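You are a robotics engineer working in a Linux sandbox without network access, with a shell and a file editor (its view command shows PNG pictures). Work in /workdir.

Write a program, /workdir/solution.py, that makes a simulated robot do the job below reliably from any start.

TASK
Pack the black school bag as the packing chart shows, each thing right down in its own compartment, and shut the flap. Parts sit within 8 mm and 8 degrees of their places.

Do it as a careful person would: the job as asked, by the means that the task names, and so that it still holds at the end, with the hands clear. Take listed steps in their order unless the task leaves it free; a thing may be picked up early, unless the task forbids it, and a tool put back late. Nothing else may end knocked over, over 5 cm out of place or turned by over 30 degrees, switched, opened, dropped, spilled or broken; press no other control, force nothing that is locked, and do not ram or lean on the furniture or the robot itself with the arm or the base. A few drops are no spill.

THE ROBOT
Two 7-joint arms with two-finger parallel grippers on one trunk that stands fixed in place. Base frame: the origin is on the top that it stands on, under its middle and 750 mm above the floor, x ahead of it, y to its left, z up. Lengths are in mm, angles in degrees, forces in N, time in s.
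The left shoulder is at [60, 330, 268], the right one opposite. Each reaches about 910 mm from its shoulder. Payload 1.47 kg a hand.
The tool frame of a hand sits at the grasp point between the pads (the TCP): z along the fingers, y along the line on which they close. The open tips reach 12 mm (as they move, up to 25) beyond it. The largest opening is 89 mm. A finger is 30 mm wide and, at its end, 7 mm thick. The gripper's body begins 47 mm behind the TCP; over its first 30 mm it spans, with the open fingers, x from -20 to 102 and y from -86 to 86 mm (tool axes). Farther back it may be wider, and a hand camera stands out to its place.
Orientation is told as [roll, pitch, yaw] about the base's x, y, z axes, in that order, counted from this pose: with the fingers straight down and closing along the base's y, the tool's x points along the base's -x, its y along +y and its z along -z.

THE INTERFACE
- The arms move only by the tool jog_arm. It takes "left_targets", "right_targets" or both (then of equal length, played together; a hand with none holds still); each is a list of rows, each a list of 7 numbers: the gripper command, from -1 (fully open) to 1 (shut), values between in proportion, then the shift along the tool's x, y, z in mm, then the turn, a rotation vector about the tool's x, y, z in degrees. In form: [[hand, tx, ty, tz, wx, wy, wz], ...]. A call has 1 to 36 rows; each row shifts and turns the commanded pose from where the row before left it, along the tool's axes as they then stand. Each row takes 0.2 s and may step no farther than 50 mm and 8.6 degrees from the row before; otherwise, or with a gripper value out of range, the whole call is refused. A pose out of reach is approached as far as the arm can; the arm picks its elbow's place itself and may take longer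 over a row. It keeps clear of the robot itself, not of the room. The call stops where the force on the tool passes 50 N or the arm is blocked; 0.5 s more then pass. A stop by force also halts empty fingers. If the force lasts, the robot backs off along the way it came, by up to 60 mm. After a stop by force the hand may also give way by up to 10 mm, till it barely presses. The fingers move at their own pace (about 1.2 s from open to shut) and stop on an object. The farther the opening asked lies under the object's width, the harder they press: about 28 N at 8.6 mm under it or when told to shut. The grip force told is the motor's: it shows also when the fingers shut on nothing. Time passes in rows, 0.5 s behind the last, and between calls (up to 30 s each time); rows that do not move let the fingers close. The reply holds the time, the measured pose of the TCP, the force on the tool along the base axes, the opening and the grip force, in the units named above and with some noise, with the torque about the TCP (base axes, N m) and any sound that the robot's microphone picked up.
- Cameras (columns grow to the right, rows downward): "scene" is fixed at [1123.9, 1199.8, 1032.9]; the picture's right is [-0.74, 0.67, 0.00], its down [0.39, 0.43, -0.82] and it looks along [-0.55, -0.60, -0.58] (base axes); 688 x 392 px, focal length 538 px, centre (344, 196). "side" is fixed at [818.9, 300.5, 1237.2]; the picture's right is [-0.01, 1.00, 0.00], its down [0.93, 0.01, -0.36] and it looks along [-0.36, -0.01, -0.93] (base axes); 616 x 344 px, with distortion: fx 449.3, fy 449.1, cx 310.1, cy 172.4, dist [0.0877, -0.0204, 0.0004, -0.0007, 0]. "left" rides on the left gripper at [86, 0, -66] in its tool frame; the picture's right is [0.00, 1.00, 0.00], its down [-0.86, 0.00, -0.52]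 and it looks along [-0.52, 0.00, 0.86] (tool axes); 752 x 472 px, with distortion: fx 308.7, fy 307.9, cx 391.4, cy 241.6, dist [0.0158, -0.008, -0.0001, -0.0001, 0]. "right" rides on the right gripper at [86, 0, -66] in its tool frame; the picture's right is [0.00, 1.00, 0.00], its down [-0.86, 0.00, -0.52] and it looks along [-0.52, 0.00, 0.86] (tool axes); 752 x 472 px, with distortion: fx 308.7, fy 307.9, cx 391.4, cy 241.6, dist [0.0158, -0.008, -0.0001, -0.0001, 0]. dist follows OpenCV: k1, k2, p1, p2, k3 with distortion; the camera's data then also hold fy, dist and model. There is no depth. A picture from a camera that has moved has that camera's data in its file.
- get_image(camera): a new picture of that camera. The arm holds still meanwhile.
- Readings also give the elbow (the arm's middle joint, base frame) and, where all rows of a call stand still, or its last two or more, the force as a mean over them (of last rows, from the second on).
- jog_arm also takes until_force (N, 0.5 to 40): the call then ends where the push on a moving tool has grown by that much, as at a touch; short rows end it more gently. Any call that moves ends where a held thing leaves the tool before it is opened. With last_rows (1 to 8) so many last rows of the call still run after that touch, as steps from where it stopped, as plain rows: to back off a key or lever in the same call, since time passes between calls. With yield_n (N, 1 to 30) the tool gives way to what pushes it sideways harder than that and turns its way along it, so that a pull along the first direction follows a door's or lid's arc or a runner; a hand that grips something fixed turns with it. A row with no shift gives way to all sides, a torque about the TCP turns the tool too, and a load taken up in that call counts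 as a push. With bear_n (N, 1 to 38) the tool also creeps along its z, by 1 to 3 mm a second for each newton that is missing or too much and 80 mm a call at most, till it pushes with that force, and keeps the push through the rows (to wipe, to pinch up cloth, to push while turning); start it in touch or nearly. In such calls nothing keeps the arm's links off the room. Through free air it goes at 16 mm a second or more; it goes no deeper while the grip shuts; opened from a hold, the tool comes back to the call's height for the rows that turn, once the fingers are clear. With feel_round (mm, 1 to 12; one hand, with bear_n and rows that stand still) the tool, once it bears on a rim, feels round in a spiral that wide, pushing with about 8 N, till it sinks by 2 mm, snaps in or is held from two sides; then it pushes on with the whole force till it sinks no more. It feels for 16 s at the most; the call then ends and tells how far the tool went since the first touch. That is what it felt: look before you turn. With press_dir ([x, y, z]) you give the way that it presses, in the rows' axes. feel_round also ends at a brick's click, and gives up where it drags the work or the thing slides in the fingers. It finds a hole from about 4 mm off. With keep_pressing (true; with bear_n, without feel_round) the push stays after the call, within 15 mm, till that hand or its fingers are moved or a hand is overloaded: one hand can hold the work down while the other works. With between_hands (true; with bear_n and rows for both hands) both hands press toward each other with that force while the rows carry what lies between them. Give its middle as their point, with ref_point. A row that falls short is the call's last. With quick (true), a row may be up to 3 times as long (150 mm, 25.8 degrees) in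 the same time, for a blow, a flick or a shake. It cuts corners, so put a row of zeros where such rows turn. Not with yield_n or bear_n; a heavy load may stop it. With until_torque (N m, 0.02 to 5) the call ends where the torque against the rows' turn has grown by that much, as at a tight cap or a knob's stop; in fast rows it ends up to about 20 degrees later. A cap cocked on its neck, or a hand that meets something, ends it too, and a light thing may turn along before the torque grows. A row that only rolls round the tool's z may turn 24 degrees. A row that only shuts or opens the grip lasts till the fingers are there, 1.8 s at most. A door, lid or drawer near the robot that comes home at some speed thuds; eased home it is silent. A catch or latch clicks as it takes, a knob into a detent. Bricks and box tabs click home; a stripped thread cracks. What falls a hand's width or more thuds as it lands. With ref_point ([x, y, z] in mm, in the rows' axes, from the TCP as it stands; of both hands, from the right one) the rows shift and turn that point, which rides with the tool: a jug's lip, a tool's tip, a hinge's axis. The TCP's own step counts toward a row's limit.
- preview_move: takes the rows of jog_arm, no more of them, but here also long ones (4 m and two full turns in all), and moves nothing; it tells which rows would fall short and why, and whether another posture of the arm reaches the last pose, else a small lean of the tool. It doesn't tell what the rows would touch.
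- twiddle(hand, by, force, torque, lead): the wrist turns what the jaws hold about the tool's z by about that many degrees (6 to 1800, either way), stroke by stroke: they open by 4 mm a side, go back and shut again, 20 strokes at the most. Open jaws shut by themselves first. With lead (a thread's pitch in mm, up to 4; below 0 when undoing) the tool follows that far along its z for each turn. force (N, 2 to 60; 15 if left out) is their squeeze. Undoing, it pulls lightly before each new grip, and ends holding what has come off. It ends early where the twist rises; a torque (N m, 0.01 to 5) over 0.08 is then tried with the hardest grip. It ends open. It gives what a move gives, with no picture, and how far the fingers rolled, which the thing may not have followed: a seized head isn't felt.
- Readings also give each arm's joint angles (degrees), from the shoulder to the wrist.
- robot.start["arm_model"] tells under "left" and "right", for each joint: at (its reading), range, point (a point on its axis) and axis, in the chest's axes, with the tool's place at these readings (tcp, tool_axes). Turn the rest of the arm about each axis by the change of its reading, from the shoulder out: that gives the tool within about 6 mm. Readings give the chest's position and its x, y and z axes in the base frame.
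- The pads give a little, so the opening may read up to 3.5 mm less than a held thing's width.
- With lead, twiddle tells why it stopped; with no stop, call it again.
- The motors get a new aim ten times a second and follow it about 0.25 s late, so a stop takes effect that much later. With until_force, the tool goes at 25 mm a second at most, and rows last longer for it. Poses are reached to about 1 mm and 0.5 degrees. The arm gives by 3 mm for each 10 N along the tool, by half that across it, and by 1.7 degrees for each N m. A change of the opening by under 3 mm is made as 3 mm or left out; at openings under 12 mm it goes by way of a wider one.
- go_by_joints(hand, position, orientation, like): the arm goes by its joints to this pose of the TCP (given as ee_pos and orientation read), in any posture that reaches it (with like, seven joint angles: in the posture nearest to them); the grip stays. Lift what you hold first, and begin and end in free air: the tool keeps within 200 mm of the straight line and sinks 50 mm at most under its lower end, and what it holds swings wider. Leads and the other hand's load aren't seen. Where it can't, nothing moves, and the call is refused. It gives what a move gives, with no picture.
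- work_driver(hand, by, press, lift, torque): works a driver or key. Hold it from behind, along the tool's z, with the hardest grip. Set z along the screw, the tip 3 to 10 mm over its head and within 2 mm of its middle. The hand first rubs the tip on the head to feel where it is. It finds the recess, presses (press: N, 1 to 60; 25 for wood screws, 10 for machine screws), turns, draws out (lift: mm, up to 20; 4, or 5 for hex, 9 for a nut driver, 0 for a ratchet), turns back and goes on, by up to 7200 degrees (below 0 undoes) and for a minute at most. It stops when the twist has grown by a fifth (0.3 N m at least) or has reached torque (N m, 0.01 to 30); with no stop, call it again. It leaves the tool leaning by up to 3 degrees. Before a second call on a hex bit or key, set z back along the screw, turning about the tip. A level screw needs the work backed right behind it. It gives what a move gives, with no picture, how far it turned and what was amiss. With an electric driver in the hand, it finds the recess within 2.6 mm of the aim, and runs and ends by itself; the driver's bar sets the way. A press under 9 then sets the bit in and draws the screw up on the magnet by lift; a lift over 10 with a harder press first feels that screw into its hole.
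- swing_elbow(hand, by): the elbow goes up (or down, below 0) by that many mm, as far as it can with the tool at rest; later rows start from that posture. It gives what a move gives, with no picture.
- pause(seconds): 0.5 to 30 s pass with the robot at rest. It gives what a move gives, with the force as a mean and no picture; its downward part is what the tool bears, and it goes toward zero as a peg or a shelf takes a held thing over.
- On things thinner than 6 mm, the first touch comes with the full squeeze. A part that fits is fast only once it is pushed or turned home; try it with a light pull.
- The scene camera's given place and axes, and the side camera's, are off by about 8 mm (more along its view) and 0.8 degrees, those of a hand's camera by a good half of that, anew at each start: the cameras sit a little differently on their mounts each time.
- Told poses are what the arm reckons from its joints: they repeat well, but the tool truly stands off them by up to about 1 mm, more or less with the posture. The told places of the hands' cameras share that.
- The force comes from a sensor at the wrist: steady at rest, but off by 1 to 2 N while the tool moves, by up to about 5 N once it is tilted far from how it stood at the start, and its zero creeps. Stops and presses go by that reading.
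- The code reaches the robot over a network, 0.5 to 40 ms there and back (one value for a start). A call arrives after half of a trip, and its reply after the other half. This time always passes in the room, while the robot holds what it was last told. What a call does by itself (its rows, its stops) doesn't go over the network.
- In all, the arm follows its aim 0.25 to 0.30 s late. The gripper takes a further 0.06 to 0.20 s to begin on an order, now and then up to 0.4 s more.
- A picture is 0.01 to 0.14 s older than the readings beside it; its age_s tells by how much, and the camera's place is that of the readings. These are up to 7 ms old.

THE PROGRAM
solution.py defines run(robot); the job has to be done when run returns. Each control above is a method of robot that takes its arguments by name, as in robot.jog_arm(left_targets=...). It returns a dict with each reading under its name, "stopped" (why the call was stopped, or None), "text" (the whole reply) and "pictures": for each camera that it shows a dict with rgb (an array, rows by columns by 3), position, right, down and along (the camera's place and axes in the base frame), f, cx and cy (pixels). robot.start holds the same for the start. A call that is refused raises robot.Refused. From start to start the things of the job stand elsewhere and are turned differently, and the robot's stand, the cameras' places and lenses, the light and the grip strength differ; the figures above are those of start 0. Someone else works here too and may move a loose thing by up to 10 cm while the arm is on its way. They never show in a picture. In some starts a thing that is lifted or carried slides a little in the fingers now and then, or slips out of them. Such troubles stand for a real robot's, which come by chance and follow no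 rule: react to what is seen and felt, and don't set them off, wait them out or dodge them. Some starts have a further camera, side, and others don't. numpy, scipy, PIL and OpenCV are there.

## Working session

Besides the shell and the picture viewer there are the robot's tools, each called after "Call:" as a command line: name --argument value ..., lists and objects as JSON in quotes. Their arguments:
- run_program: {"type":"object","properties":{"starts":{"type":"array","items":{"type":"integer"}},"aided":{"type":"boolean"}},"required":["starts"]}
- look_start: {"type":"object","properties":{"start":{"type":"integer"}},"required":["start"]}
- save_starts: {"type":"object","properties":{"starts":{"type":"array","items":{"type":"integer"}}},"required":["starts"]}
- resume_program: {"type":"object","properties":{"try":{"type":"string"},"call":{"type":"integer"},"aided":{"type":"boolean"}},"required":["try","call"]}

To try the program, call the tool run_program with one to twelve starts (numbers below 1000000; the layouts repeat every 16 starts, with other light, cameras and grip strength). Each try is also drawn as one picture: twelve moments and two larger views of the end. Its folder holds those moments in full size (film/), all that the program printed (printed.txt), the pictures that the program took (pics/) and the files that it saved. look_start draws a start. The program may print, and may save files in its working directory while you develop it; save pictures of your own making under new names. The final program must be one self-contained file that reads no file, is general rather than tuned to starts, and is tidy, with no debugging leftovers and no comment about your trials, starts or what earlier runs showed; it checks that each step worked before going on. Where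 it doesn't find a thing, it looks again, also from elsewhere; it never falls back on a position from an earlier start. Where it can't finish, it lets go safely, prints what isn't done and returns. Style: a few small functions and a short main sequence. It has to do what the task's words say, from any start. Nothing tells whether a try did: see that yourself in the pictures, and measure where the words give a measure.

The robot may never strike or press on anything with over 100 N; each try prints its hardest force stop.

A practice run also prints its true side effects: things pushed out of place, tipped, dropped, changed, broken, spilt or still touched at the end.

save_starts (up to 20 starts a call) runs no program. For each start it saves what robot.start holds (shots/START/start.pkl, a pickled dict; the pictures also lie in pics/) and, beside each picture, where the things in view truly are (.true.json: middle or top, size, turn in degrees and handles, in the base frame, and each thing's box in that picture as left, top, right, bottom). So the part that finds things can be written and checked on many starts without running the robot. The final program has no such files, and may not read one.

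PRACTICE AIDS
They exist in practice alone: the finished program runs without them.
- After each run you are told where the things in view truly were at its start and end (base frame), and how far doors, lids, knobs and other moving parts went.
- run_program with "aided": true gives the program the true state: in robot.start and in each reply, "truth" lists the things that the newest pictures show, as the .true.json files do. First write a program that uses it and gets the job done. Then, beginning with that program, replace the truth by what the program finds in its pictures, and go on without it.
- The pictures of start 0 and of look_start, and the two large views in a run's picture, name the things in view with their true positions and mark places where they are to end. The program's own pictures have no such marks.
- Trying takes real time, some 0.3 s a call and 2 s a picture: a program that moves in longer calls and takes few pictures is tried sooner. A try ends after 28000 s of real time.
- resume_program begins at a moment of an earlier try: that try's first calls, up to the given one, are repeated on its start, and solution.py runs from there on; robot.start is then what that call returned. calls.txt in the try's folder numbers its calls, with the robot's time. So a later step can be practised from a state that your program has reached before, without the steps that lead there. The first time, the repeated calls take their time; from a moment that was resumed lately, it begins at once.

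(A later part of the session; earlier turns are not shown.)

```bash
cd /workdir && ls && wc -l dev/p*.py dev/dbg.py && cat mk.sh && cat dev/p1_geo.py dev/p2_models.py
```

```text
ba.py
ba2.py
cg.py
d1.py
d2.py
dall.sh
dev
dev_010
dry.py
ev.py
ev1.py
ev2.py
ev3.py
ev4.py
ev5.py
ev6.py
ev7.py
ev7.sh
fl.py
fl2.py
fl3.py
gs.py
km.py
le.py
le2.py
le3.py
le4.py
le5.py
lg.sh
mk.sh
mont.py
pics
rp.py
runs
sf.py
shapefit.py
shots
solution.py
start0
su.py
su2.py
sv.py
sv2.py
tl.py
tri.py
v
vt.py
  142 dev/p1_geo.py
  192 dev/p2_models.py
  245 dev/p3_vision.py
  178 dev/p4_arm.py
  450 dev/p5_job.py
   73 dev/dbg.py
 1280 total
cd /workdir; cat dev/p1_geo.py dev/p2_models.py dev/p3_vision.py dev/p4_arm.py dev/p5_job.py dev/dbg.py > solution.py; python -c "import ast;ast.parse(open('solution.py').read())"
"""Packs the school bag as its chart shows and shuts the flap.

Things are found by fitting models of their edges to the pictures of the hand cameras.
Lengths are in mm and angles in degrees. A thing's own x is its thickness, toward the front.
"""
from itertools import islice, product

import cv2
import numpy as np
from numpy.linalg import norm
from scipy.spatial.transform import Rotation

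X, Y, Z = np.eye(3)
DOWN = np.diag([-1.0, 1.0, -1.0])       # the tool's axes at orientation zero
FULL_GAP = 89.0


class Trouble(Exception):
    """A step did not work."""


# ---------------------------------------------------------------- geometry

def unit(v):
    return v / (norm(v, axis=-1, keepdims=True) + 1e-12)


def turn(degrees):
    """The rotation matrix of a rotation vector."""
    return cv2.Rodrigues(np.radians(np.asarray(degrees, float)))[0]


def turn_of(R):
    return Rotation.from_matrix(R).as_rotvec(degrees=True)


def wrap(angle):
    return (angle + 180.0) % 360.0 - 180.0


def grid(*spans):
    """All combinations of values, each axis given as (reach either way, spacing) or 0."""
    axes = [np.arange(-(s[0] // s[1]), s[0] // s[1] + 1) * s[1] if s else [0.0] for s in spans]
    return np.stack(np.meshgrid(*axes, indexing="ij"), -1).reshape(-1, len(spans)).astype(np.float32)


def twice(R):
    """The rotation as it acts on six-vectors of shift and turn."""
    return np.kron(np.eye(2), R)


def give(*spreads, axes=np.eye(3)):
    """The information matrix of a pose that may shift and turn by so much along these axes."""
    return twice(axes) @ np.diag(np.array(spreads, float) ** -2) @ twice(axes).T


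class Pose:
    """A rigid placement; `a @ b` chains poses or maps points."""

    def __init__(self, p=(0, 0, 0), R=np.eye(3)):
        self.p, self.R = np.array(p, float), np.array(R, float)

    def __matmul__(self, other):
        if isinstance(other, Pose):
            return Pose(self @ other.p, self.R @ other.R)
        return np.asarray(other, float) @ self.R.T + self.p

    def inv(self):
        return Pose(-self.R.T @ self.p, self.R.T)

    def shifted(self, by):
        return Pose(self.p + by, self.R)

    def raised(self, by):
        return self.shifted(Z * by)

    def at_height(self, z):
        return self.raised(z - self.p[2])

    def nudged(self, step):
        """Shifted and turned along its own axes by a six-vector."""
        return self @ Pose(step[:3], turn(step[3:]))

    def moved(self, step):
        """Shifted and turned along the base's axes by a six-vector."""
        return Pose(self.p + step[:3], turn(step[3:]) @ self.R)

    def step_to(self, other):
        rel = self.inv() @ other
        return np.r_[rel.p, turn_of(rel.R)]

    def near(self, other, distance, angle):
        step = self.step_to(other)
        return norm(step[:3]) < distance and norm(step[3:]) < angle

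    @property
    def yaw(self):
        return np.degrees(np.arctan2(-self.R[0, 1], self.R[1, 1]))


def hand_pose(p, yaw, lean=0.0):
    """Fingers down at this yaw; lean tips the camera toward looking straight down."""
    return Pose(p, turn(Z * yaw) @ turn(Y * lean) @ DOWN)


def solids(pose, boxes, radius=0.0):
    """Boxes (low and high corner) as rows of centre, three axes, half size and a padding radius."""
    boxes = np.array(boxes, float).reshape(-1, 2, 3)
    return np.c_[pose @ boxes.mean(1), np.tile(pose.R.T.ravel(), (len(boxes), 1)),
                 abs(boxes[:, 1] - boxes[:, 0]) / 2, radius * np.ones(len(boxes))]


def balls(centres, radii):
    return solids(Pose(), np.stack([centres, centres], 1), np.array(radii))


def clearance(a, b):
    """A lower bound of the least distance between two sets of solids."""
    apart = a[:, None, :3] - b[:, :3]
    axes_a, axes_b = a[:, 3:12].reshape(-1, 3, 3), b[:, 3:12].reshape(-1, 3, 3)
    local = np.einsum("ijk,jak->ija", apart, axes_b)
    outside = local - np.clip(local, -b[:, 12:15], b[:, 12:15])
    rough = norm(outside, axis=2) - (norm(a[:, 12:15], axis=1) + a[:, 15])[:, None] - b[:, 15]
    i, j = np.nonzero(rough < 60)
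    if not len(i):
        return 60.0
    A, B = axes_a[i], axes_b[j]
    ways = unit(np.concatenate([A, B, np.cross(A[:, :, None], B[:, None]).reshape(-1, 9, 3), outside[i, j, None] @ B], 1))
    gaps = (abs(ways @ apart[i, j, :, None]) - abs(ways @ A.swapaxes(1, 2)) @ a[i, 12:15, None]
            - abs(ways @ B.swapaxes(1, 2)) @ b[j, 12:15, None])[..., 0]
    return min(60.0, (gaps.max(1) - a[i, 15] - b[j, 15]).min())


def hidden(eye, points, blockers):
    """Which points lie behind one of these solids."""
    axes, half = blockers[:, 3:12].reshape(-1, 3, 3), blockers[:, 12:15] + blockers[:, 15:]
    origin = np.einsum("jak,jk->ja", axes, eye - blockers[:, :3])
    rays = ((points - eye) @ axes.reshape(-1, 3).T).reshape(len(points), len(axes), 3) + 1e-9
    enter, leave = (-half * np.sign(rays) - origin) / rays, (half * np.sign(rays) - origin) / rays
    enter, leave = enter.max(2), leave.min(2)
    return ((enter < leave) & (enter > 0) & (enter < 1)).any(1)


# ---------------------------------------------------------------- models of the things

HINGE, OPEN = np.array([-59, 0, 177]), 150      # the flap's axis in the bag, and how far it opens
BLACK = [(-0.03, blue, light) for blue in (0.04, 0.1) for light in (-0.8, -1.2, -1.7, -2.2, -2.8)]


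def edge(a, b, face, other_face, rounding=0.0, shade=0.0):
    """Samples along an edge; shade tells whether `face` is lighter (1) or darker (-1) than what lies past it."""
    a, b = np.array(a, float), np.array(b, float)
    count = max(1, int(norm(b - a) / 5))
    points = a + np.outer(np.arange(count) + 0.5, b - a) / count
    return np.c_[points, np.tile(np.r_[unit(b - a), face, other_face, rounding, shade], (count, 1))]


def box_edges(low, high, rounding=0.0, only=None, shade=0.0):
    """The edges of a box; `only` lists the pairs of faces whose edges are wanted."""
    middle, half = (np.array(high) + low) / 2, (np.array(high) - low) / 2 - rounding
    pairs = only or [(s * a, t * b) for a, b in ((Z, X), (Z, Y), (X, Y)) for s, t in product((1, -1), repeat=2)]
    ends = [(middle + (a + b) * half, np.cross(a, b) * half) for a, b in pairs]
    return np.vstack([edge(at - along, at + along, a, b, rounding, shade) for (at, along), (a, b) in zip(ends, pairs)])


def tube_edges(radius, low, high, rounding):
    """The sides and rims of a cylinder round z."""
    rows = [edge(Z * (low + rounding), Z * (high - rounding), a, b, radius) for a, b in product((X, -X), (Y, -Y))]
    for angle, (z, cap) in product(range(0, 360, 12), ((low + rounding, -Z), (high - rounding, Z))):
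        out, along, _ = turn(Z * angle).T
        at = out * (radius - rounding) + Z * z
        rows.append(edge(at - along, at + along, cap, out, rounding))
    return np.vstack(rows)


class Thing:
    """A rigid model: its edges, the boxes round it, the boxes that hide its own far edges, its colours and its pose.

    A colour is log(red / green), log(blue / green) and log(brightness), all against those of the desk.
    Its telling colours are those that it is searched by; they cover about its share of it.
    """
    pose, share = None, 1.0

    def __init__(self, name, edges, boxes, colours, inset=0.5):
        self.name, self.edges, self.boxes = name, np.vstack(edges), np.sort(np.array(boxes, float), axis=1)
        self.core = self.boxes + [[inset], [-inset]]
        self.colours = self.telling = np.array(colours, np.float32)

    @property
    def stands(self):
        return self.pose.R[2, 2] > 0.9

    def solids(self, padding=0.0):
        return solids(self.pose, self.boxes, padding)


class Item(Thing):
    """One of the things to pack; place is the middle of its compartment's floor in the bag."""
    freedom = give(5, 5, 2, 0.5, 0.5, 3)

    def __init__(self, name, size, place, colours, rounding=0.0):
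        self.size = np.array(size, float)
        half = self.size / 2
        super().__init__(name, [box_edges(-half, half, rounding)], [(-half, half)], colours, 0.5 + 0.3 * rounding)
        self.place = Pose(place).raised(half[2])
        self.width, self.round = self.size[0], False
        ways = np.eye(3), np.array([-Z, -X, Y]).T, np.array([X, -Z, Y]).T
        self.rests = [Pose(Z * (5 + abs(R[2]) @ half), R) for R in ways]
        self.inside = grid(*[(1, 0.5)] * 3) * (half - 3)

    @property
    def top(self):
        return self.pose.p[2] + abs(self.pose.R[2]) @ self.size / 2

    def marks(self, R):
        """Points that show in its colours from above, when it is turned by R, and their weights."""
        points = self.inside @ R.T
        points = points[points[:, 2] > points[:, 2].max() - 1]
        return points, np.full(len(points), 1 / len(points) / self.share)


def make_flask():
    flask = Item("teal flask", (55, 55, 156), (-25, 119.7, 6), [(-0.88, 0.07, -0.45), (-0.62, 0.03, -0.5), (-0.38, 0, -0.5)])
    flask.edges = np.vstack([tube_edges(27.3, -78, 42.5, 3.5), tube_edges(20.7, 48.7, 77.6, 2.7)])
    flask.core = np.array([((-19, -19, -77), (19, 19, 42)), ((-14, -14, 42), (14, 14, 76))])
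    flask.inside = np.array([turn(Z * angle) @ (24.5, 0, z) for angle in range(0, 360, 30) for z in (-60, -35, -10, 15, 42)])
    flask.rests[2] = Pose(R=turn(Z * 180)) @ flask.rests[1]
    flask.boxes = np.array([((-27.5, -16, -78), (27.5, 16, 46)), ((-16, -27.5, -78), (16, 27.5, 46)), ((-19, -19, 46), (19, 19, 78))])
    flask.width, flask.round, flask.share = 41.5, True, 0.6
    return flask


def make_pencil_case():
    flowers = [(0.52, 0.12, 0.1), (-0.26, -0.2, 0.1), (-0.13, 0.27, 0.15), (-0.18, 0.06, 0.15)]
    case = Item("flowered pencil case", (32, 54, 158), (30, 119.7, 6), flowers + [(0.23, -0.18, 0.15), (0.12, -0.53, 0.15)], 7)
    case.telling, case.share = case.colours[:len(flowers)], 0.4
    case.inside = grid((12, 6), (21, 7), (72, 8))
    return case


def make_document_case():
    case = Item("document case", (18, 228, 162), (-44.2, -33, 6), [(-0.03, 0.14, 0.15)], 2)
    paper = np.array([5, 105, 73.5])
    case.edges = np.vstack([case.edges, box_edges(-paper, paper)])
    case.core = np.array([(0.5 - paper, paper - 0.5), ((-7, -30, 75), (7, 30, 79))])
    return case


def make_items():
    """The things in the order in which they are packed, so that none is in the way of the fingers later."""
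    return [make_flask(),
            Item("red dictionary", (32, 140, 100), (56, -78.3, 40), [(0.92, -0.03, -0.7)]),
            make_pencil_case(),
            Item("pencil tin", (24, 82, 160), (56.2, 41.5, 6), [(-0.22, 0.52, -0.75), (-0.13, 0.4, -0.45)], 4),
            Item("green exercise book", (7, 226, 144), (22.2, -33, 6), [(-0.55, -0.38, -0.3)]),
            Item("beige reading book", (17, 226, 150), (0.2, -33, 6), [(0.06, -0.18, 0.1)]),
            Item("white magazine", (7, 226, 156), (-21.7, -33, 6), [(-0.02, 0.08, 0.35)]),
            make_document_case()]


class Bag(Thing):
    """The bag without its flap: x to its front, the origin under its middle. It stands, or lies back on its open flap."""
    freedom, nudge = give(20, 20, 0.01, 0.01, 0.01, 5), give(1, 1, 0.01, 0.01, 0.01, 0.3)
    rests = Pose(), Pose(Z * 59.4, turn(-Y * 64))

    def __init__(self):
        back, front, right, left = (Z, -X), (Z, X), (Z, -Y), (Z, Y)
        dividers = [((x - 3, -150, 0), (x + 3, 85, top), [back, front, right])
                    for x, top in ((-30.2, 122.8), (-13.2, 117.8), (13.7, 112.8), (30.7, 107.7))]
        dividers += [((-55, 85, 0), (78, 89, 114), [right, left]),
                     ((4.7, 89, 0), (10.8, 150, 109), [back, front, left]),
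                     ((49, 89, 0), (78, 150, 99), [back, left]),
                     ((34, -6, 0), (78, -2, 104), [right, left]),
                     ((34, -2, 0), (41.2, 85, 103.6), [front]),
                     ((71.1, -2, 0), (78, 85, 103.6), [back]),
                     ((34, -150, 0), (78, -6, 40), [right])]
        edges = [box_edges(low, high, only=sides, shade=1) for low, high, sides in dividers]
        walls = [((-59, -150, 0), (-55, 150, 174)), ((79, -150, 0), (82, 150, 116))]
        for side in (Y, -Y):
            walls.append((side * 151 - X * 59, side * 154 + (78, 0, 172)))
            edges += [edge(side * 154 + (-54, 0, 172), side * 154 + (72, 0, 172), Z, side),
                      edge(side * 154 + (78, 0, 118), side * 154 + (78, 0, 170), X, side, shade=-1),
                      edge(side * 154.5 - X * 55, side * 154.5 + X * 78, side, -Z, shade=-1)]
            edges += [edge(side * 154.8 + (-54, 0, 171.2), side * 154.8 + (72, 0, 171.2), *faces, 1.4, 1)
                      for faces in ((Z, -side), (side, -Z))]
        pocket = ((82, -115, 20), (94.5, 115, 90))
        super().__init__("school bag", edges, walls + [d[:2] for d in dividers] + [pocket], BLACK)

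    def marks(self, R):
        """Points of it and its open flap, which show black, and with negative weights points just beside them."""
        section = [(70, 20), (70, 100), (60, 130), (0, 165), (-50, 170), (-90, 195), (-130, 218), (-175, 245), (-155, 300)]
        within = [(x, y, z) for x, z in section for y in (-143, -128, -60, 60, 128, 143)]
        beside = [(x, y, z) for x, z in section[2:] for y in (-168, 168)] + [(125, y, 20) for y in (-140, -70, 0, 70, 140)]
        return (within + beside) @ R.T, np.r_[[1 / len(within)] * len(within), [-0.6 / len(beside)] * len(beside)]


class Flap(Thing):
    """The bag's flap, the origin on its hinge; shut, it runs along x and its lip hangs down in front."""

    def __init__(self, bag):
        panel, lip = ((0, -155, -1.5), (147, 155, 1.5)), ((143.5, -155, -80), (147, 155, 0))
        edges = [box_edges(*panel, only=list(product((Z, -Z), (Y, -Y))), shade=-1),
                 box_edges(*lip, only=list(product((X, -X), (Y, -Y))), shade=-1)]
        super().__init__("flap", edges, [panel, lip, ((147, -17, -74), (165, 17, -50))], BLACK)
        self.bag, self.angle = bag, OPEN

    @property
    def pose(self):
        return self.bag.pose and self.bag.pose @ Pose(HINGE, turn(-Y * self.angle))

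    def marks(self, R):
        points = grid((20, 20), (120, 30), 0) + (115, 0, 0)
        return points @ R.T, np.full(len(points), 1 / len(points))


def tip_reach(gap):
    """How far the finger tips reach beyond the TCP at this opening."""
    return np.sqrt(55.0 ** 2 - (gap / 2 - 9) ** 2) - 30.0


def hand_boxes(gap):
    tip, inner = tip_reach(gap), gap / 2
    fingers = [((-15, s * inner, tip - end), (15, s * (inner + thick), tip - begin))
               for s in (1, -1) for begin, end, thick in ((0, 8, 7), (8, 45, 13), (42, tip + 80, max(42, 60 - inner)))]
    return fingers + [((-20, -52, -80), (20, 52, -55)), ((-38, -52, -160), (38, 52, -68)), ((38, -30, -115), (102, 30, -47))]


# The desk top, the wall, the post between the arms and the corner where the chart stands.
ROOM = np.vstack([solids(Pose(), [((-240, -400, -40), (560, 1400, 0)), ((-300, -1000, 0), (-240, 1400, 1200))]),
                  solids(Pose((30, 10, 0), turn(-14 * Y)), ((-45, -45, 0), (45, 45, 900))),
                  solids(Pose((215, 440, 0), turn(-26 * Y)), ((-150, 0, 0), (0, 500, 322)))])

# Where the bag and its flap may be, as long as it has not been seen.
UNSEEN = solids(Pose(), ((135, -150, 0), (560, 800, 330)))
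```

```bash
cd /workdir && cat dev/p3_vision.py
```

```text
# ---------------------------------------------------------------- fitting models to pictures

POSTURE_SLACK = give(0.3, 0.3, 0.3, 0.07, 0.07, 0.07)


class Mount:
    """How a camera sits off its told place, and how sure that is."""

    def __init__(self):
        self.step = np.zeros(6)
        self.information = give(6, 6, 6, 0.6, 0.6, 0.6)


class View:
    """A picture with its camera, and the parts of the robot that may hide things in it."""

    def __init__(self, picture, mount, blockers):
        axes = np.array([picture["right"], picture["down"], picture["along"]]).T
        self.told = Pose(picture["position"], Rotation.from_matrix(axes).as_matrix())
        self.mount, self.slack, self.blockers = mount, np.zeros(6), blockers
        self.focus = np.array([picture["f"], picture.get("fy", picture["f"])])
        self.centre = np.array([picture["cx"], picture["cy"]]) - 0.5
        self.bend = picture.get("dist", [0, 0])[:2]
        self.rgb = picture["rgb"].astype(np.float32)
        tone = cv2.GaussianBlur(100 * (self.rgb / np.percentile(self.rgb, 80)) ** np.float32(0.7), (0, 0), 0.6).astype(np.float32)
        colour = np.log(cv2.GaussianBlur(self.rgb, (0, 0), 0.7) + 6) @ np.float32([[1, 0, 1 / 3], [-1, -1, 1 / 3], [0, 1, 1 / 3]])
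        self.colour = colour - np.median(colour[colour[..., 2] > np.median(colour[..., 2])], 0)
        self.slopes = [cv2.Sobel(tone, cv2.CV_32F, *way, scale=1 / 8) for way in ((1, 0), (0, 1))]

    @property
    def pose(self):
        return self.told.nudged(self.mount.step + self.slack)

    def pixels(self, local):
        """Where points of the camera's frame show, and which of them are in the picture."""
        flat = local[..., :2] / np.maximum(local[..., 2:], 1)
        r2 = np.minimum((flat ** 2).sum(-1, keepdims=True), 3)
        at = flat * (1 + self.bend[0] * r2 + self.bend[1] * r2 ** 2) * self.focus + self.centre
        return at, (local[..., 2] > 25) & (at > 3).all(-1) & (at < np.array(self.rgb.shape[1::-1]) - 4).all(-1)


def likeness(colour, palette):
    """How well each of these colours suits one of the palette, from 0 to 1."""
    spreads = np.outer(0.035 + 0.2 * norm(palette[:, :2], axis=1), (1, 1, 0)) + (0, 0, 0.45)
    return np.exp(-0.5 * np.min([(((colour - c) / s) ** 2).sum(-1) for c, s in zip(palette, spreads)], 0)).astype(np.float32)


def sample(image, at):
    at = at.astype(np.float32)
    return cv2.remap(image, at[..., 0], at[..., 1], cv2.INTER_LINEAR, borderMode=cv2.BORDER_REPLICATE)


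class Outline:
    """The visible edge samples of a thing in one view, and the contrast found across each."""

    def __init__(self, view, thing, others, reach):
        point, along, face, other, (rounding, shade) = (*np.split(thing.edges[:, :12], 4, 1), thing.edges[:, 12:].T)
        camera = view.pose
        relative = camera.inv() @ thing.pose
        sight = unit(relative.inv().p - point)
        facing, other_facing = (face * sight).sum(1), (other * sight).sum(1)
        crease = (facing > 0) & (other_facing > 0)
        out = unit(face * abs(other_facing)[:, None] + other * abs(facing)[:, None])
        point = point + out * rounding[:, None]
        local = relative @ point
        at, seen = view.pixels(local)
        seen &= (facing * other_facing < 0) | crease & (rounding == 0) & ((np.minimum(facing, other_facing) > 0.06) | (shade > 0))
        blockers = np.vstack([view.blockers, solids(thing.pose, thing.core)]
                             + [o.solids(1.0) for o in others if o is not thing and o.pose is not None])
        seen[seen] = ~hidden(camera.p, thing.pose @ point[seen], blockers)
        local, point, at, shade = local[seen], point[seen], at[seen], shade[seen]
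        plane = np.cross(local, along[seen] @ relative.R.T)
        outward = np.where(facing[seen, None] > 0, other[seen], out[seen]) @ relative.R.T
        plane *= np.sign((plane * outward).sum(1, keepdims=True)) / (norm(plane[:, :2], axis=1, keepdims=True) + 1e-9)
        pull = plane * view.focus[0] / local[:, 2:]
        self.by_camera = -np.c_[pull, np.radians(np.cross(local, pull))]
        self.by_thing = np.c_[pull, np.radians(np.cross(local - relative.p, pull))] @ twice(camera.R).T
        self.view, self.thing, self.at, self.across = view, thing, at, plane[:, :2]
        self.local, self.inner = local, crease[seen] | (shade > 0)
        self.offsets = np.arange(-reach, reach + 0.1, 0.5)
        self.contrast = self.favour = np.zeros((0, len(self.offsets)))
        if len(at):
            line = at[:, None] + self.offsets[:, None] * self.across[:, None]
            self.contrast = self.profiles(line, shade)
            within, beyond = (likeness(sample(view.colour, line + k * self.across[:, None]), thing.colours) for k in (-2, 2))
            self.favour = np.where(self.inner[:, None], 1, (1 + within - beyond) / 2)

    def profiles(self, line, shade):
        aside = self.across[:, None, ::-1] * (1.7, -1.7)
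        slope = sum(sample(image, line + k * aside) * self.across[:, axis, None, None]
                    for axis, image in enumerate(self.view.slopes) for k in (-1, 0, 1)) / 3
        return np.where(shade[:, None] == 0, norm(slope, axis=2) / 3 ** 0.5, -shade[:, None] * slope.mean(2)).clip(0)

    def peaks(self):
        """How surely each place across each sample is the crest of an edge, from 0 to 1."""
        c = self.contrast
        crest = np.pad((c[:, 1:-1] > c[:, :-2]) & (c[:, 1:-1] >= c[:, 2:]), ((0, 0), (1, 1)))
        return crest * c ** 2 / (c ** 2 + 1.2 ** 2)

    def misses(self, spread):
        """For each sample the way to its likeliest edge, in pixels, and the trust in that."""
        peaks, rows = self.peaks(), np.arange(len(self.at))
        best = (peaks * self.favour * self.contrast ** 0.5 * np.exp(-0.5 * (self.offsets / spread) ** 2)).argmax(1).clip(1, len(self.offsets) - 2)
        before, top, after = (self.contrast[rows, best + k] for k in (-1, 0, 1))
        fine = (0.5 * (after - before) / np.maximum(2 * top - before - after, 1e-6)).clip(-0.5, 0.5)
        return self.offsets[best] + 0.5 * fine, peaks[rows, best]

    def borne_out(self):
        """How many samples meet an edge, with none of the thing's colours past it where the model has ended."""
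        if not len(self.at):
            return 0.0
        view, (miss, trust) = self.view, self.misses(1.0)
        past = self.local + np.pad(self.across, ((0, 0), (0, 1))) * 5 * self.local[:, 2:] / view.focus[0]
        ended = ~self.inner & ~hidden(view.pose.p, view.pose @ (3 * past), self.thing.solids())
        spill = ended * likeness(sample(view.colour, view.pixels(past)[0][None])[0], self.thing.colours)
        return (trust * (abs(miss) < 1.0) * (1 - spill)).sum()

    def votes(self, shifts, spread):
        """How well the edges are met when the samples shift as given, one column for each trial."""
        peaks = self.peaks() * self.favour
        table = np.zeros_like(peaks, np.float32)
        for k in range(-int(4 * spread), int(4 * spread) + 1):
            table = np.maximum(table, np.roll(peaks, k, 1) * np.exp(-0.125 * (k / spread) ** 2))
        table[:, [0, -1]] = 0
        column = (2 * shifts + (table.shape[1] / 2)).astype(np.int32).clip(0, table.shape[1] - 1)
        return np.take_along_axis(table, column, 1).sum(0)


def sweep(views, thing, others, steps, axes=np.eye(3), spread=1.5):
    """Move the thing by the one of these small steps, along these axes, that meets the most edges."""
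    total, steps = np.zeros(len(steps)), (steps @ twice(axes).T).astype(np.float32)
    for view in views:
        outline = Outline(view, thing, others, 40)
        total += outline.votes(outline.by_thing.astype(np.float32) @ steps.T, spread)
    thing.pose = thing.pose.moved(steps[((total + 1) * (1 - 0.004 * norm(steps, axis=1))).argmax()])


def line_up(view, thing, others):
    """Find roughly how far an uncalibrated camera is off, by the edges of one thing."""
    steps = grid((30, 2.5), (30, 2.5), (16, 4), 0, 0, (3, 1))
    outline = Outline(view, thing, others, 40)
    view.slack = view.slack + steps[outline.votes(outline.by_camera.astype(np.float32) @ steps.T, 1.5).argmax()]


def fit(views, freedoms, others, spreads=(3, 2, 1.5, 1, 1), calibrate=False):
    """Adjust the poses of things, given with their freedom, and the cameras till the edges agree."""
    things, mounts = list(freedoms), list({view.mount: 0 for view in views})
    slot = {key: np.arange(6) + 6 * i for i, key in enumerate(things + views + mounts)}
    begun = {thing: thing.pose for thing in things} | {mount: mount.step for mount in mounts}
    prior = np.zeros((6 * len(slot),) * 2)
    for key, at in slot.items():
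        prior[np.ix_(at, at)] = key.information if key in mounts else freedoms.get(key, POSTURE_SLACK)
    for spread in spreads:
        outlines = [Outline(view, thing, others, 2 * spread + 1) for view in views for thing in things]
        miss, trust = map(np.concatenate, zip(*[outline.misses(spread) for outline in outlines]))
        J, row = np.zeros((len(miss), len(prior))), 0
        for outline in outlines:
            block, row = J[row:row + len(outline.at)], row + len(outline.at)
            block[:, slot[outline.thing]] = outline.by_thing
            block[:, slot[outline.view]] = block[:, slot[outline.view.mount]] = outline.by_camera
        state = np.concatenate([twice(begun[thing].R) @ begun[thing].step_to(thing.pose) for thing in things] + [view.slack for view in views]
                               + [mount.step - begun[mount] for mount in mounts])
        step = np.zeros(len(prior))
        for _ in range(4):
            weight = 0.5 * trust / (1 + ((miss - J @ step) / (0.6 * spread)) ** 2) ** 2
            information = prior + J.T @ (J * weight[:, None])
            step = np.linalg.solve(information, J.T @ (weight * miss) - prior @ state)
        for thing in things:
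            thing.pose = thing.pose.moved(step[slot[thing]])
        for view in views:
            view.slack = view.slack + step[slot[view]]
        for mount in mounts:
            mount.step = mount.step + step[slot[mount]]
    for mount in mounts:
        if calibrate:
            mount.information = np.linalg.inv(np.linalg.inv(information)[np.ix_(slot[mount], slot[mount])])
        else:
            for view in views:
                view.slack = view.slack + (mount.step - begun[mount]) * (view.mount is mount)
            mount.step = begun[mount]


def support(views, thing, others):
    """The share of the thing's visible edges that the pictures bear out."""
    outlines = [Outline(view, thing, others, 3) for view in views]
    return sum(outline.borne_out() for outline in outlines) / (sum(len(outline.at) for outline in outlines) + 10)


def follow(views, thing, others, steps, freedom, axes=np.eye(3)):
    """Fit the thing where it is thought to be, or one of these steps away if that is clearly better; gives the support."""
    expected, results = thing.pose, []
    for handicap in (0, 0.1):
        thing.pose = expected
        if handicap:
            sweep(views, thing, others, steps, axes)
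        fit(views, {thing: freedom}, others)
        results.append((support(views, thing, others) - handicap, thing.pose))
    thing.pose = max(results, key=lambda result: result[0])[1]
    return support(views, thing, others)


def coverage(views, maps, spots, points, weights):
    """How well the pictures show a thing's colours at these points round each spot."""
    shown = [view.pixels(view.pose.inv() @ (spots[:, None] + points)) for view in views]
    return np.mean([np.where(seen, sample(likely, at), 0.2) @ weights for likely, (at, seen) in zip(maps, shown)], 0).clip(0)


def guesses(views, maps, thing, rest):
    """The best places on the desk, by colour, for the thing when it rests that way."""
    spots = grid((160, 5), (560, 5), 0) + (390, 200, rest.p[2])
    widened = [cv2.dilate(likely, np.ones((31, 31))) for likely in maps]
    spots = spots[coverage(views, widened, spots, Z * thing.marks(rest.R)[0][:, 2].mean(), [1]) > 0.5]
    if not len(spots):
        return
    turns = [turn(Z * yaw) @ rest.R for yaw in range(-88, 90, 4)]
    scores = np.array([coverage(views, maps, spots, *thing.marks(R)) for R in turns])
    while scores.max() > 0.35:
        way, spot = np.unravel_index(scores.argmax(), scores.shape)
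        yield Pose(spots[spot], turns[way])
        scores[:, norm(spots - spots[spot], axis=1) < 25] = 0


def recognise(views, thing, others):
    """Search the pictures for the thing by its colours and edges, where no other is; tells whether it was found."""
    known, maps = thing.pose, [likeness(view.colour, thing.telling) for view in views]
    taken = np.vstack([ROOM] + [other.solids() for other in others if other.pose and other is not thing])

    def overlap(pose):
        return -clearance(solids(pose, thing.boxes), taken)
    candidates = [(1.0, known)] * bool(known)
    for rest, handicap, count in zip(thing.rests, (0.9, 0.9, 0.7), (3, 2, 1)):
        free = (pose for pose in guesses(views, maps, thing, rest) if overlap(pose) < 12)
        candidates += [(handicap, pose) for pose in islice(free, count)]
    best, merit = None, 0.3
    for handicap, thing.pose in candidates:
        sweep(views, thing, others, grid((24, 3), (24, 3), 0, 0, 0, (9, 1.5)), spread=2.5)
        sweep(views, thing, others, grid((6, 1.5), (6, 1.5), 0, 0, 0, (3, 1)))
        fit(views, {thing: thing.freedom}, others)
        colours = coverage(views, maps, thing.pose.p[None], *thing.marks(thing.pose.R))[0]
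        score = handicap * support(views, thing, others) * min(1, colours) ** 0.5
        if score > merit and overlap(thing.pose) < 4:
            best, merit = thing.pose, score
    thing.pose, thing.merit = best or known, merit
    return best is not None
```

```bash
cd /workdir && cat dev/p4_arm.py
```

```text
# ---------------------------------------------------------------- the arms

CAMERA = Pose((86, 0, -66), turn(Y * -31.0) @ turn(Z * 90.0))      # in the tool's frame


def viewpoint(target, azimuth, elevation, distance):
    """The hand pose whose camera sees the target from that side, clear of the fingers."""
    eye = target + distance * turn(Z * azimuth) @ turn(-Y * elevation) @ X
    hand = hand_pose((0, 0, 0), azimuth + 180, elevation - 70)
    return hand.shifted(eye - hand @ CAMERA.p)


class Arm:
    """One arm: its readings, a model of its joints, and its moves."""

    def __init__(self, robot, side):
        self.robot, self.side, self.mount = robot, side, Mount()
        model = robot.start["arm_model"][side]
        chest = Pose(robot.start["chest position"], np.array(robot.start["chest axes"]).T)
        self.q0, self.limits = np.array(model["at"]), np.array(model["range"]) + (5, -5)
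        self.limits[3] = 25, 166
        self.points, self.axes = chest @ model["point"], unit(np.array(model["axis"]) @ chest.R.T)
        self.sense = np.sign(self.axes[0, 2])
        self.heard = []
        self.read(robot.start)
        self.tool0 = self.aim = self.pose
        self.command, self.post, self.load = -1.0, None, None

    def read(self, reply):
        position, angles, self.q, self.gap = (
            np.array(reply[f"{self.side}_{name}"]) for name in ("ee_pos", "orientation", "joint angles", "finger_gap"))
        self.pose = Pose(position, Rotation.from_euler("xyz", angles, degrees=True).as_matrix() @ DOWN)
        self.stopped = reply.get("stopped")
        self.heard.append(reply.get("heard"))

    def chain(self, q):
        """The tool's pose and the joints' points and axes at these joint angles."""
        turns = Rotation.from_rotvec(self.axes * (q - self.q0)[:, None], degrees=True).as_matrix()
        R, p, points, axes = np.eye(3), np.zeros(3), [], []
        for point, axis, rotation in zip(self.points, self.axes, turns):
            points.append(R @ point + p)
            axes.append(R @ axis)
            R = R @ rotation
            p = points[-1] - R @ point
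        return Pose(p, R) @ self.tool0, np.array(points), np.array(axes)

    def links(self, q):
        """Balls that fill the arm from its shoulder to its wrist."""
        _, points, axes = self.chain(q)
        shoulder, elbow, wrist, flange = points[[0, 3, 4, 6]]
        bulge, up = self.sense * axes[1:3]
        upper = ((85, 0, 57), (40, 0, 58), (85, 40, 55), (80, 78, 62), (45, 115, 58), (0, 55, 54), (0, 110, 54), (0, 160, 58),
                 (0, 215, 52), (0, 260, 48))
        centres = [shoulder + 25 * np.cross(axes[1], Z) - 7 * bulge - 18 * Z] + [shoulder + b * bulge + u * up for b, u, _ in upper]
        centres += [elbow + side * axes[3] for side in (-60, 0, 60)] + list(np.linspace(elbow, wrist, 7)[1:])
        centres += [wrist + side * axes[5] for side in (-45, 45)] + list(np.linspace(wrist, flange, 3)[1:])
        return balls(centres, [45] + [ball[2] for ball in upper] + [48] * (len(centres) - len(upper) - 1))

    def hand(self):
        return solids(self.pose, hand_boxes(self.gap))

    def swept(self, pose):
        """The open hand at this pose, and a ball round it that is sure to contain what it holds."""
        return np.vstack([solids(pose, hand_boxes(FULL_GAP)), balls([pose.p], [norm(self.load.size) - 25 if self.load else 0])])

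    def solve(self, q, pose, rounds, free=np.ones(7)):
        """Joint angles near q that reach the pose, changed by least squares as the arm itself does; else None."""
        for _ in range(rounds):
            tool, points, axes = self.chain(q)
            miss = np.r_[pose.p - tool.p, 4 * np.degrees(cv2.Rodrigues(pose.R @ tool.R.T)[0][:, 0])]
            if norm(miss) < 1:
                return q
            J = np.r_[np.radians(np.cross(axes, tool.p - points).T), 4 * axes.T] * free
            step = J.T @ np.linalg.solve(J @ J.T + 0.02 * np.eye(6), miss)
            q = np.clip(q + step * min(1, 25 / abs(step).max()), *self.limits.T)
        return None

    def bearing(self, p):
        return np.degrees(np.arctan2(*(p - self.points[0])[1::-1]))

    def split(self, pose):
        """An orientation as a lean off the vertical and a wrist roll that is 0 in the middle of its range."""
        axis = np.cross(-Z, pose.R[:, 2])
        lean = unit(axis) * np.degrees(np.arctan2(norm(axis), -pose.R[2, 2]))
        return lean, wrap(Pose(R=turn(-lean) @ pose.R).yaw - self.bearing(pose.p) - 180)

    def postures(self, pose):
        """Elbow-up postures that reach the pose, for a range of angles of the first joint."""
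        straight = self.sense * self.bearing(pose.p - 247 * pose.R[:, 2])
        for twist in (0, 25, -25, 50, 38, 12, 62, 75, -50, 100):
            first = np.array([straight + twist, -10, -twist, 110, 0, 80, -self.sense * self.split(pose)[1]])
            q = self.solve(first, pose, 25, np.arange(7) > 0)
            if q is not None:
                yield q

    def path(self, start, goals, step=35.0, spin=7.0):
        """Poses along straight lines through the goals, the wrist rolling the way that its range allows."""
        poses = []
        for a, b in zip([start, *goals], goals):
            (lean_a, roll_a), (lean_b, roll_b) = self.split(a), self.split(b)
            if a.near(b, np.inf, 30):
                roll_b = roll_a + wrap(roll_b - roll_a)
            begin, end = np.r_[a.p, lean_a, roll_a + self.bearing(a.p)], np.r_[b.p, lean_b, roll_b + self.bearing(b.p)]
            count = int(max(norm((end - begin)[:3]) / step, norm((end - begin)[3:]) / spin)) + 1
            poses += [Pose(v[:3], turn(v[3:6]) @ turn(Z * (v[6] + 180)) @ DOWN) for v in np.linspace(begin, end, count + 1)[1:]]
        return poses

    def room(self, q, obstacles):
        """The room round the links; the shoulder, which is always near the flap, needs less of it."""
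        links = self.links(q)
        return min(4 * clearance(links[:9], obstacles), clearance(links[9:], obstacles))

    def room_along(self, q, poses, obstacles):
        """The least room that the links have on the way through these poses; negative if it is out of reach."""
        room = 60.0
        for pose in poses:
            q = self.solve(q, pose, 6)
            if q is None or room < 0:
                return -100.0
            room = min(room, self.room(q, obstacles), 5 + 2 * abs(q[:, None] - self.limits).min())
        return room

    def room_swinging(self, start, end, obstacles):
        """The least room that the arm and the hand have between two postures; a tight start is allowed for."""
        between = np.linspace(start, end, 2 + int(abs(end - start).max() / 8))
        rooms = [min(self.room(q, obstacles), clearance(self.swept(self.chain(q)[0]), obstacles)) for q in between]
        return min(rooms[-1], min(rooms) + max(0, 6 - rooms[0]))

    def lifted(self, q):
        """A posture like q with the hand held high, as a way round what stands on the desk."""
        pose = self.chain(q)[0]
        high = self.solve(q, pose.at_height(max(480, pose.p[2])), 25)
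        return q if high is None else high

    def rows(self, poses):
        return [[self.command] + a.step_to(b).tolist() for a, b in zip([self.aim] + poses, poses)]

    def settle(self, reply, goal):
        self.read(reply)
        reached = not self.stopped and self.pose.near(goal, 6, 3)
        self.aim = goal if reached else self.pose
        return reached

    def move(self, *goals, step=35.0, spin=7.0, **options):
        """Go straight through the goals; tells whether the last one was reached."""
        poses = self.path(self.aim, goals, step, spin)
        for i in range(0, len(poses), 36):
            part = poses[i:i + 36]
            if not self.settle(self.robot.jog_arm(**{f"{self.side}_targets": self.rows(part)}, **options), part[-1]):
                return False
        return True

    def feel(self, goal, step=5.0, force=5.0):
        """Go slowly to the goal; tells whether it was reached without a touch."""
        return self.move(goal, step=step, spin=2.0, until_force=force)

    def swing(self, pose, q, split=True):
        """Go by the joints, through free air, to this pose and posture; in two halves if it is refused whole."""
        angles = Rotation.from_matrix(pose.R @ DOWN).as_euler("xyz", degrees=True)
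        try:
            reply = self.robot.go_by_joints(hand=self.side, position=pose.p.tolist(), orientation=angles.tolist(), like=q.tolist())
        except self.robot.Refused:
            half = (self.q + q) / 2
            return split and self.swing(self.chain(half)[0], half, False) and self.swing(pose, q, False)
        return self.settle(reply, pose)

    def rise(self, height):
        self.move(self.aim.at_height(max(height, self.aim.p[2])))

    def withdraw(self, height):
        self.move(self.aim @ Pose(-Z * 60), step=20)
        self.rise(height)

    def open_to(self, gap):
        self.command = float(np.clip(1 - 2 * gap / FULL_GAP, -1, 1))
        self.read(self.robot.jog_arm(**{f"{self.side}_targets": [[self.command, 0, 0, 0, 0, 0, 0]]}))
```

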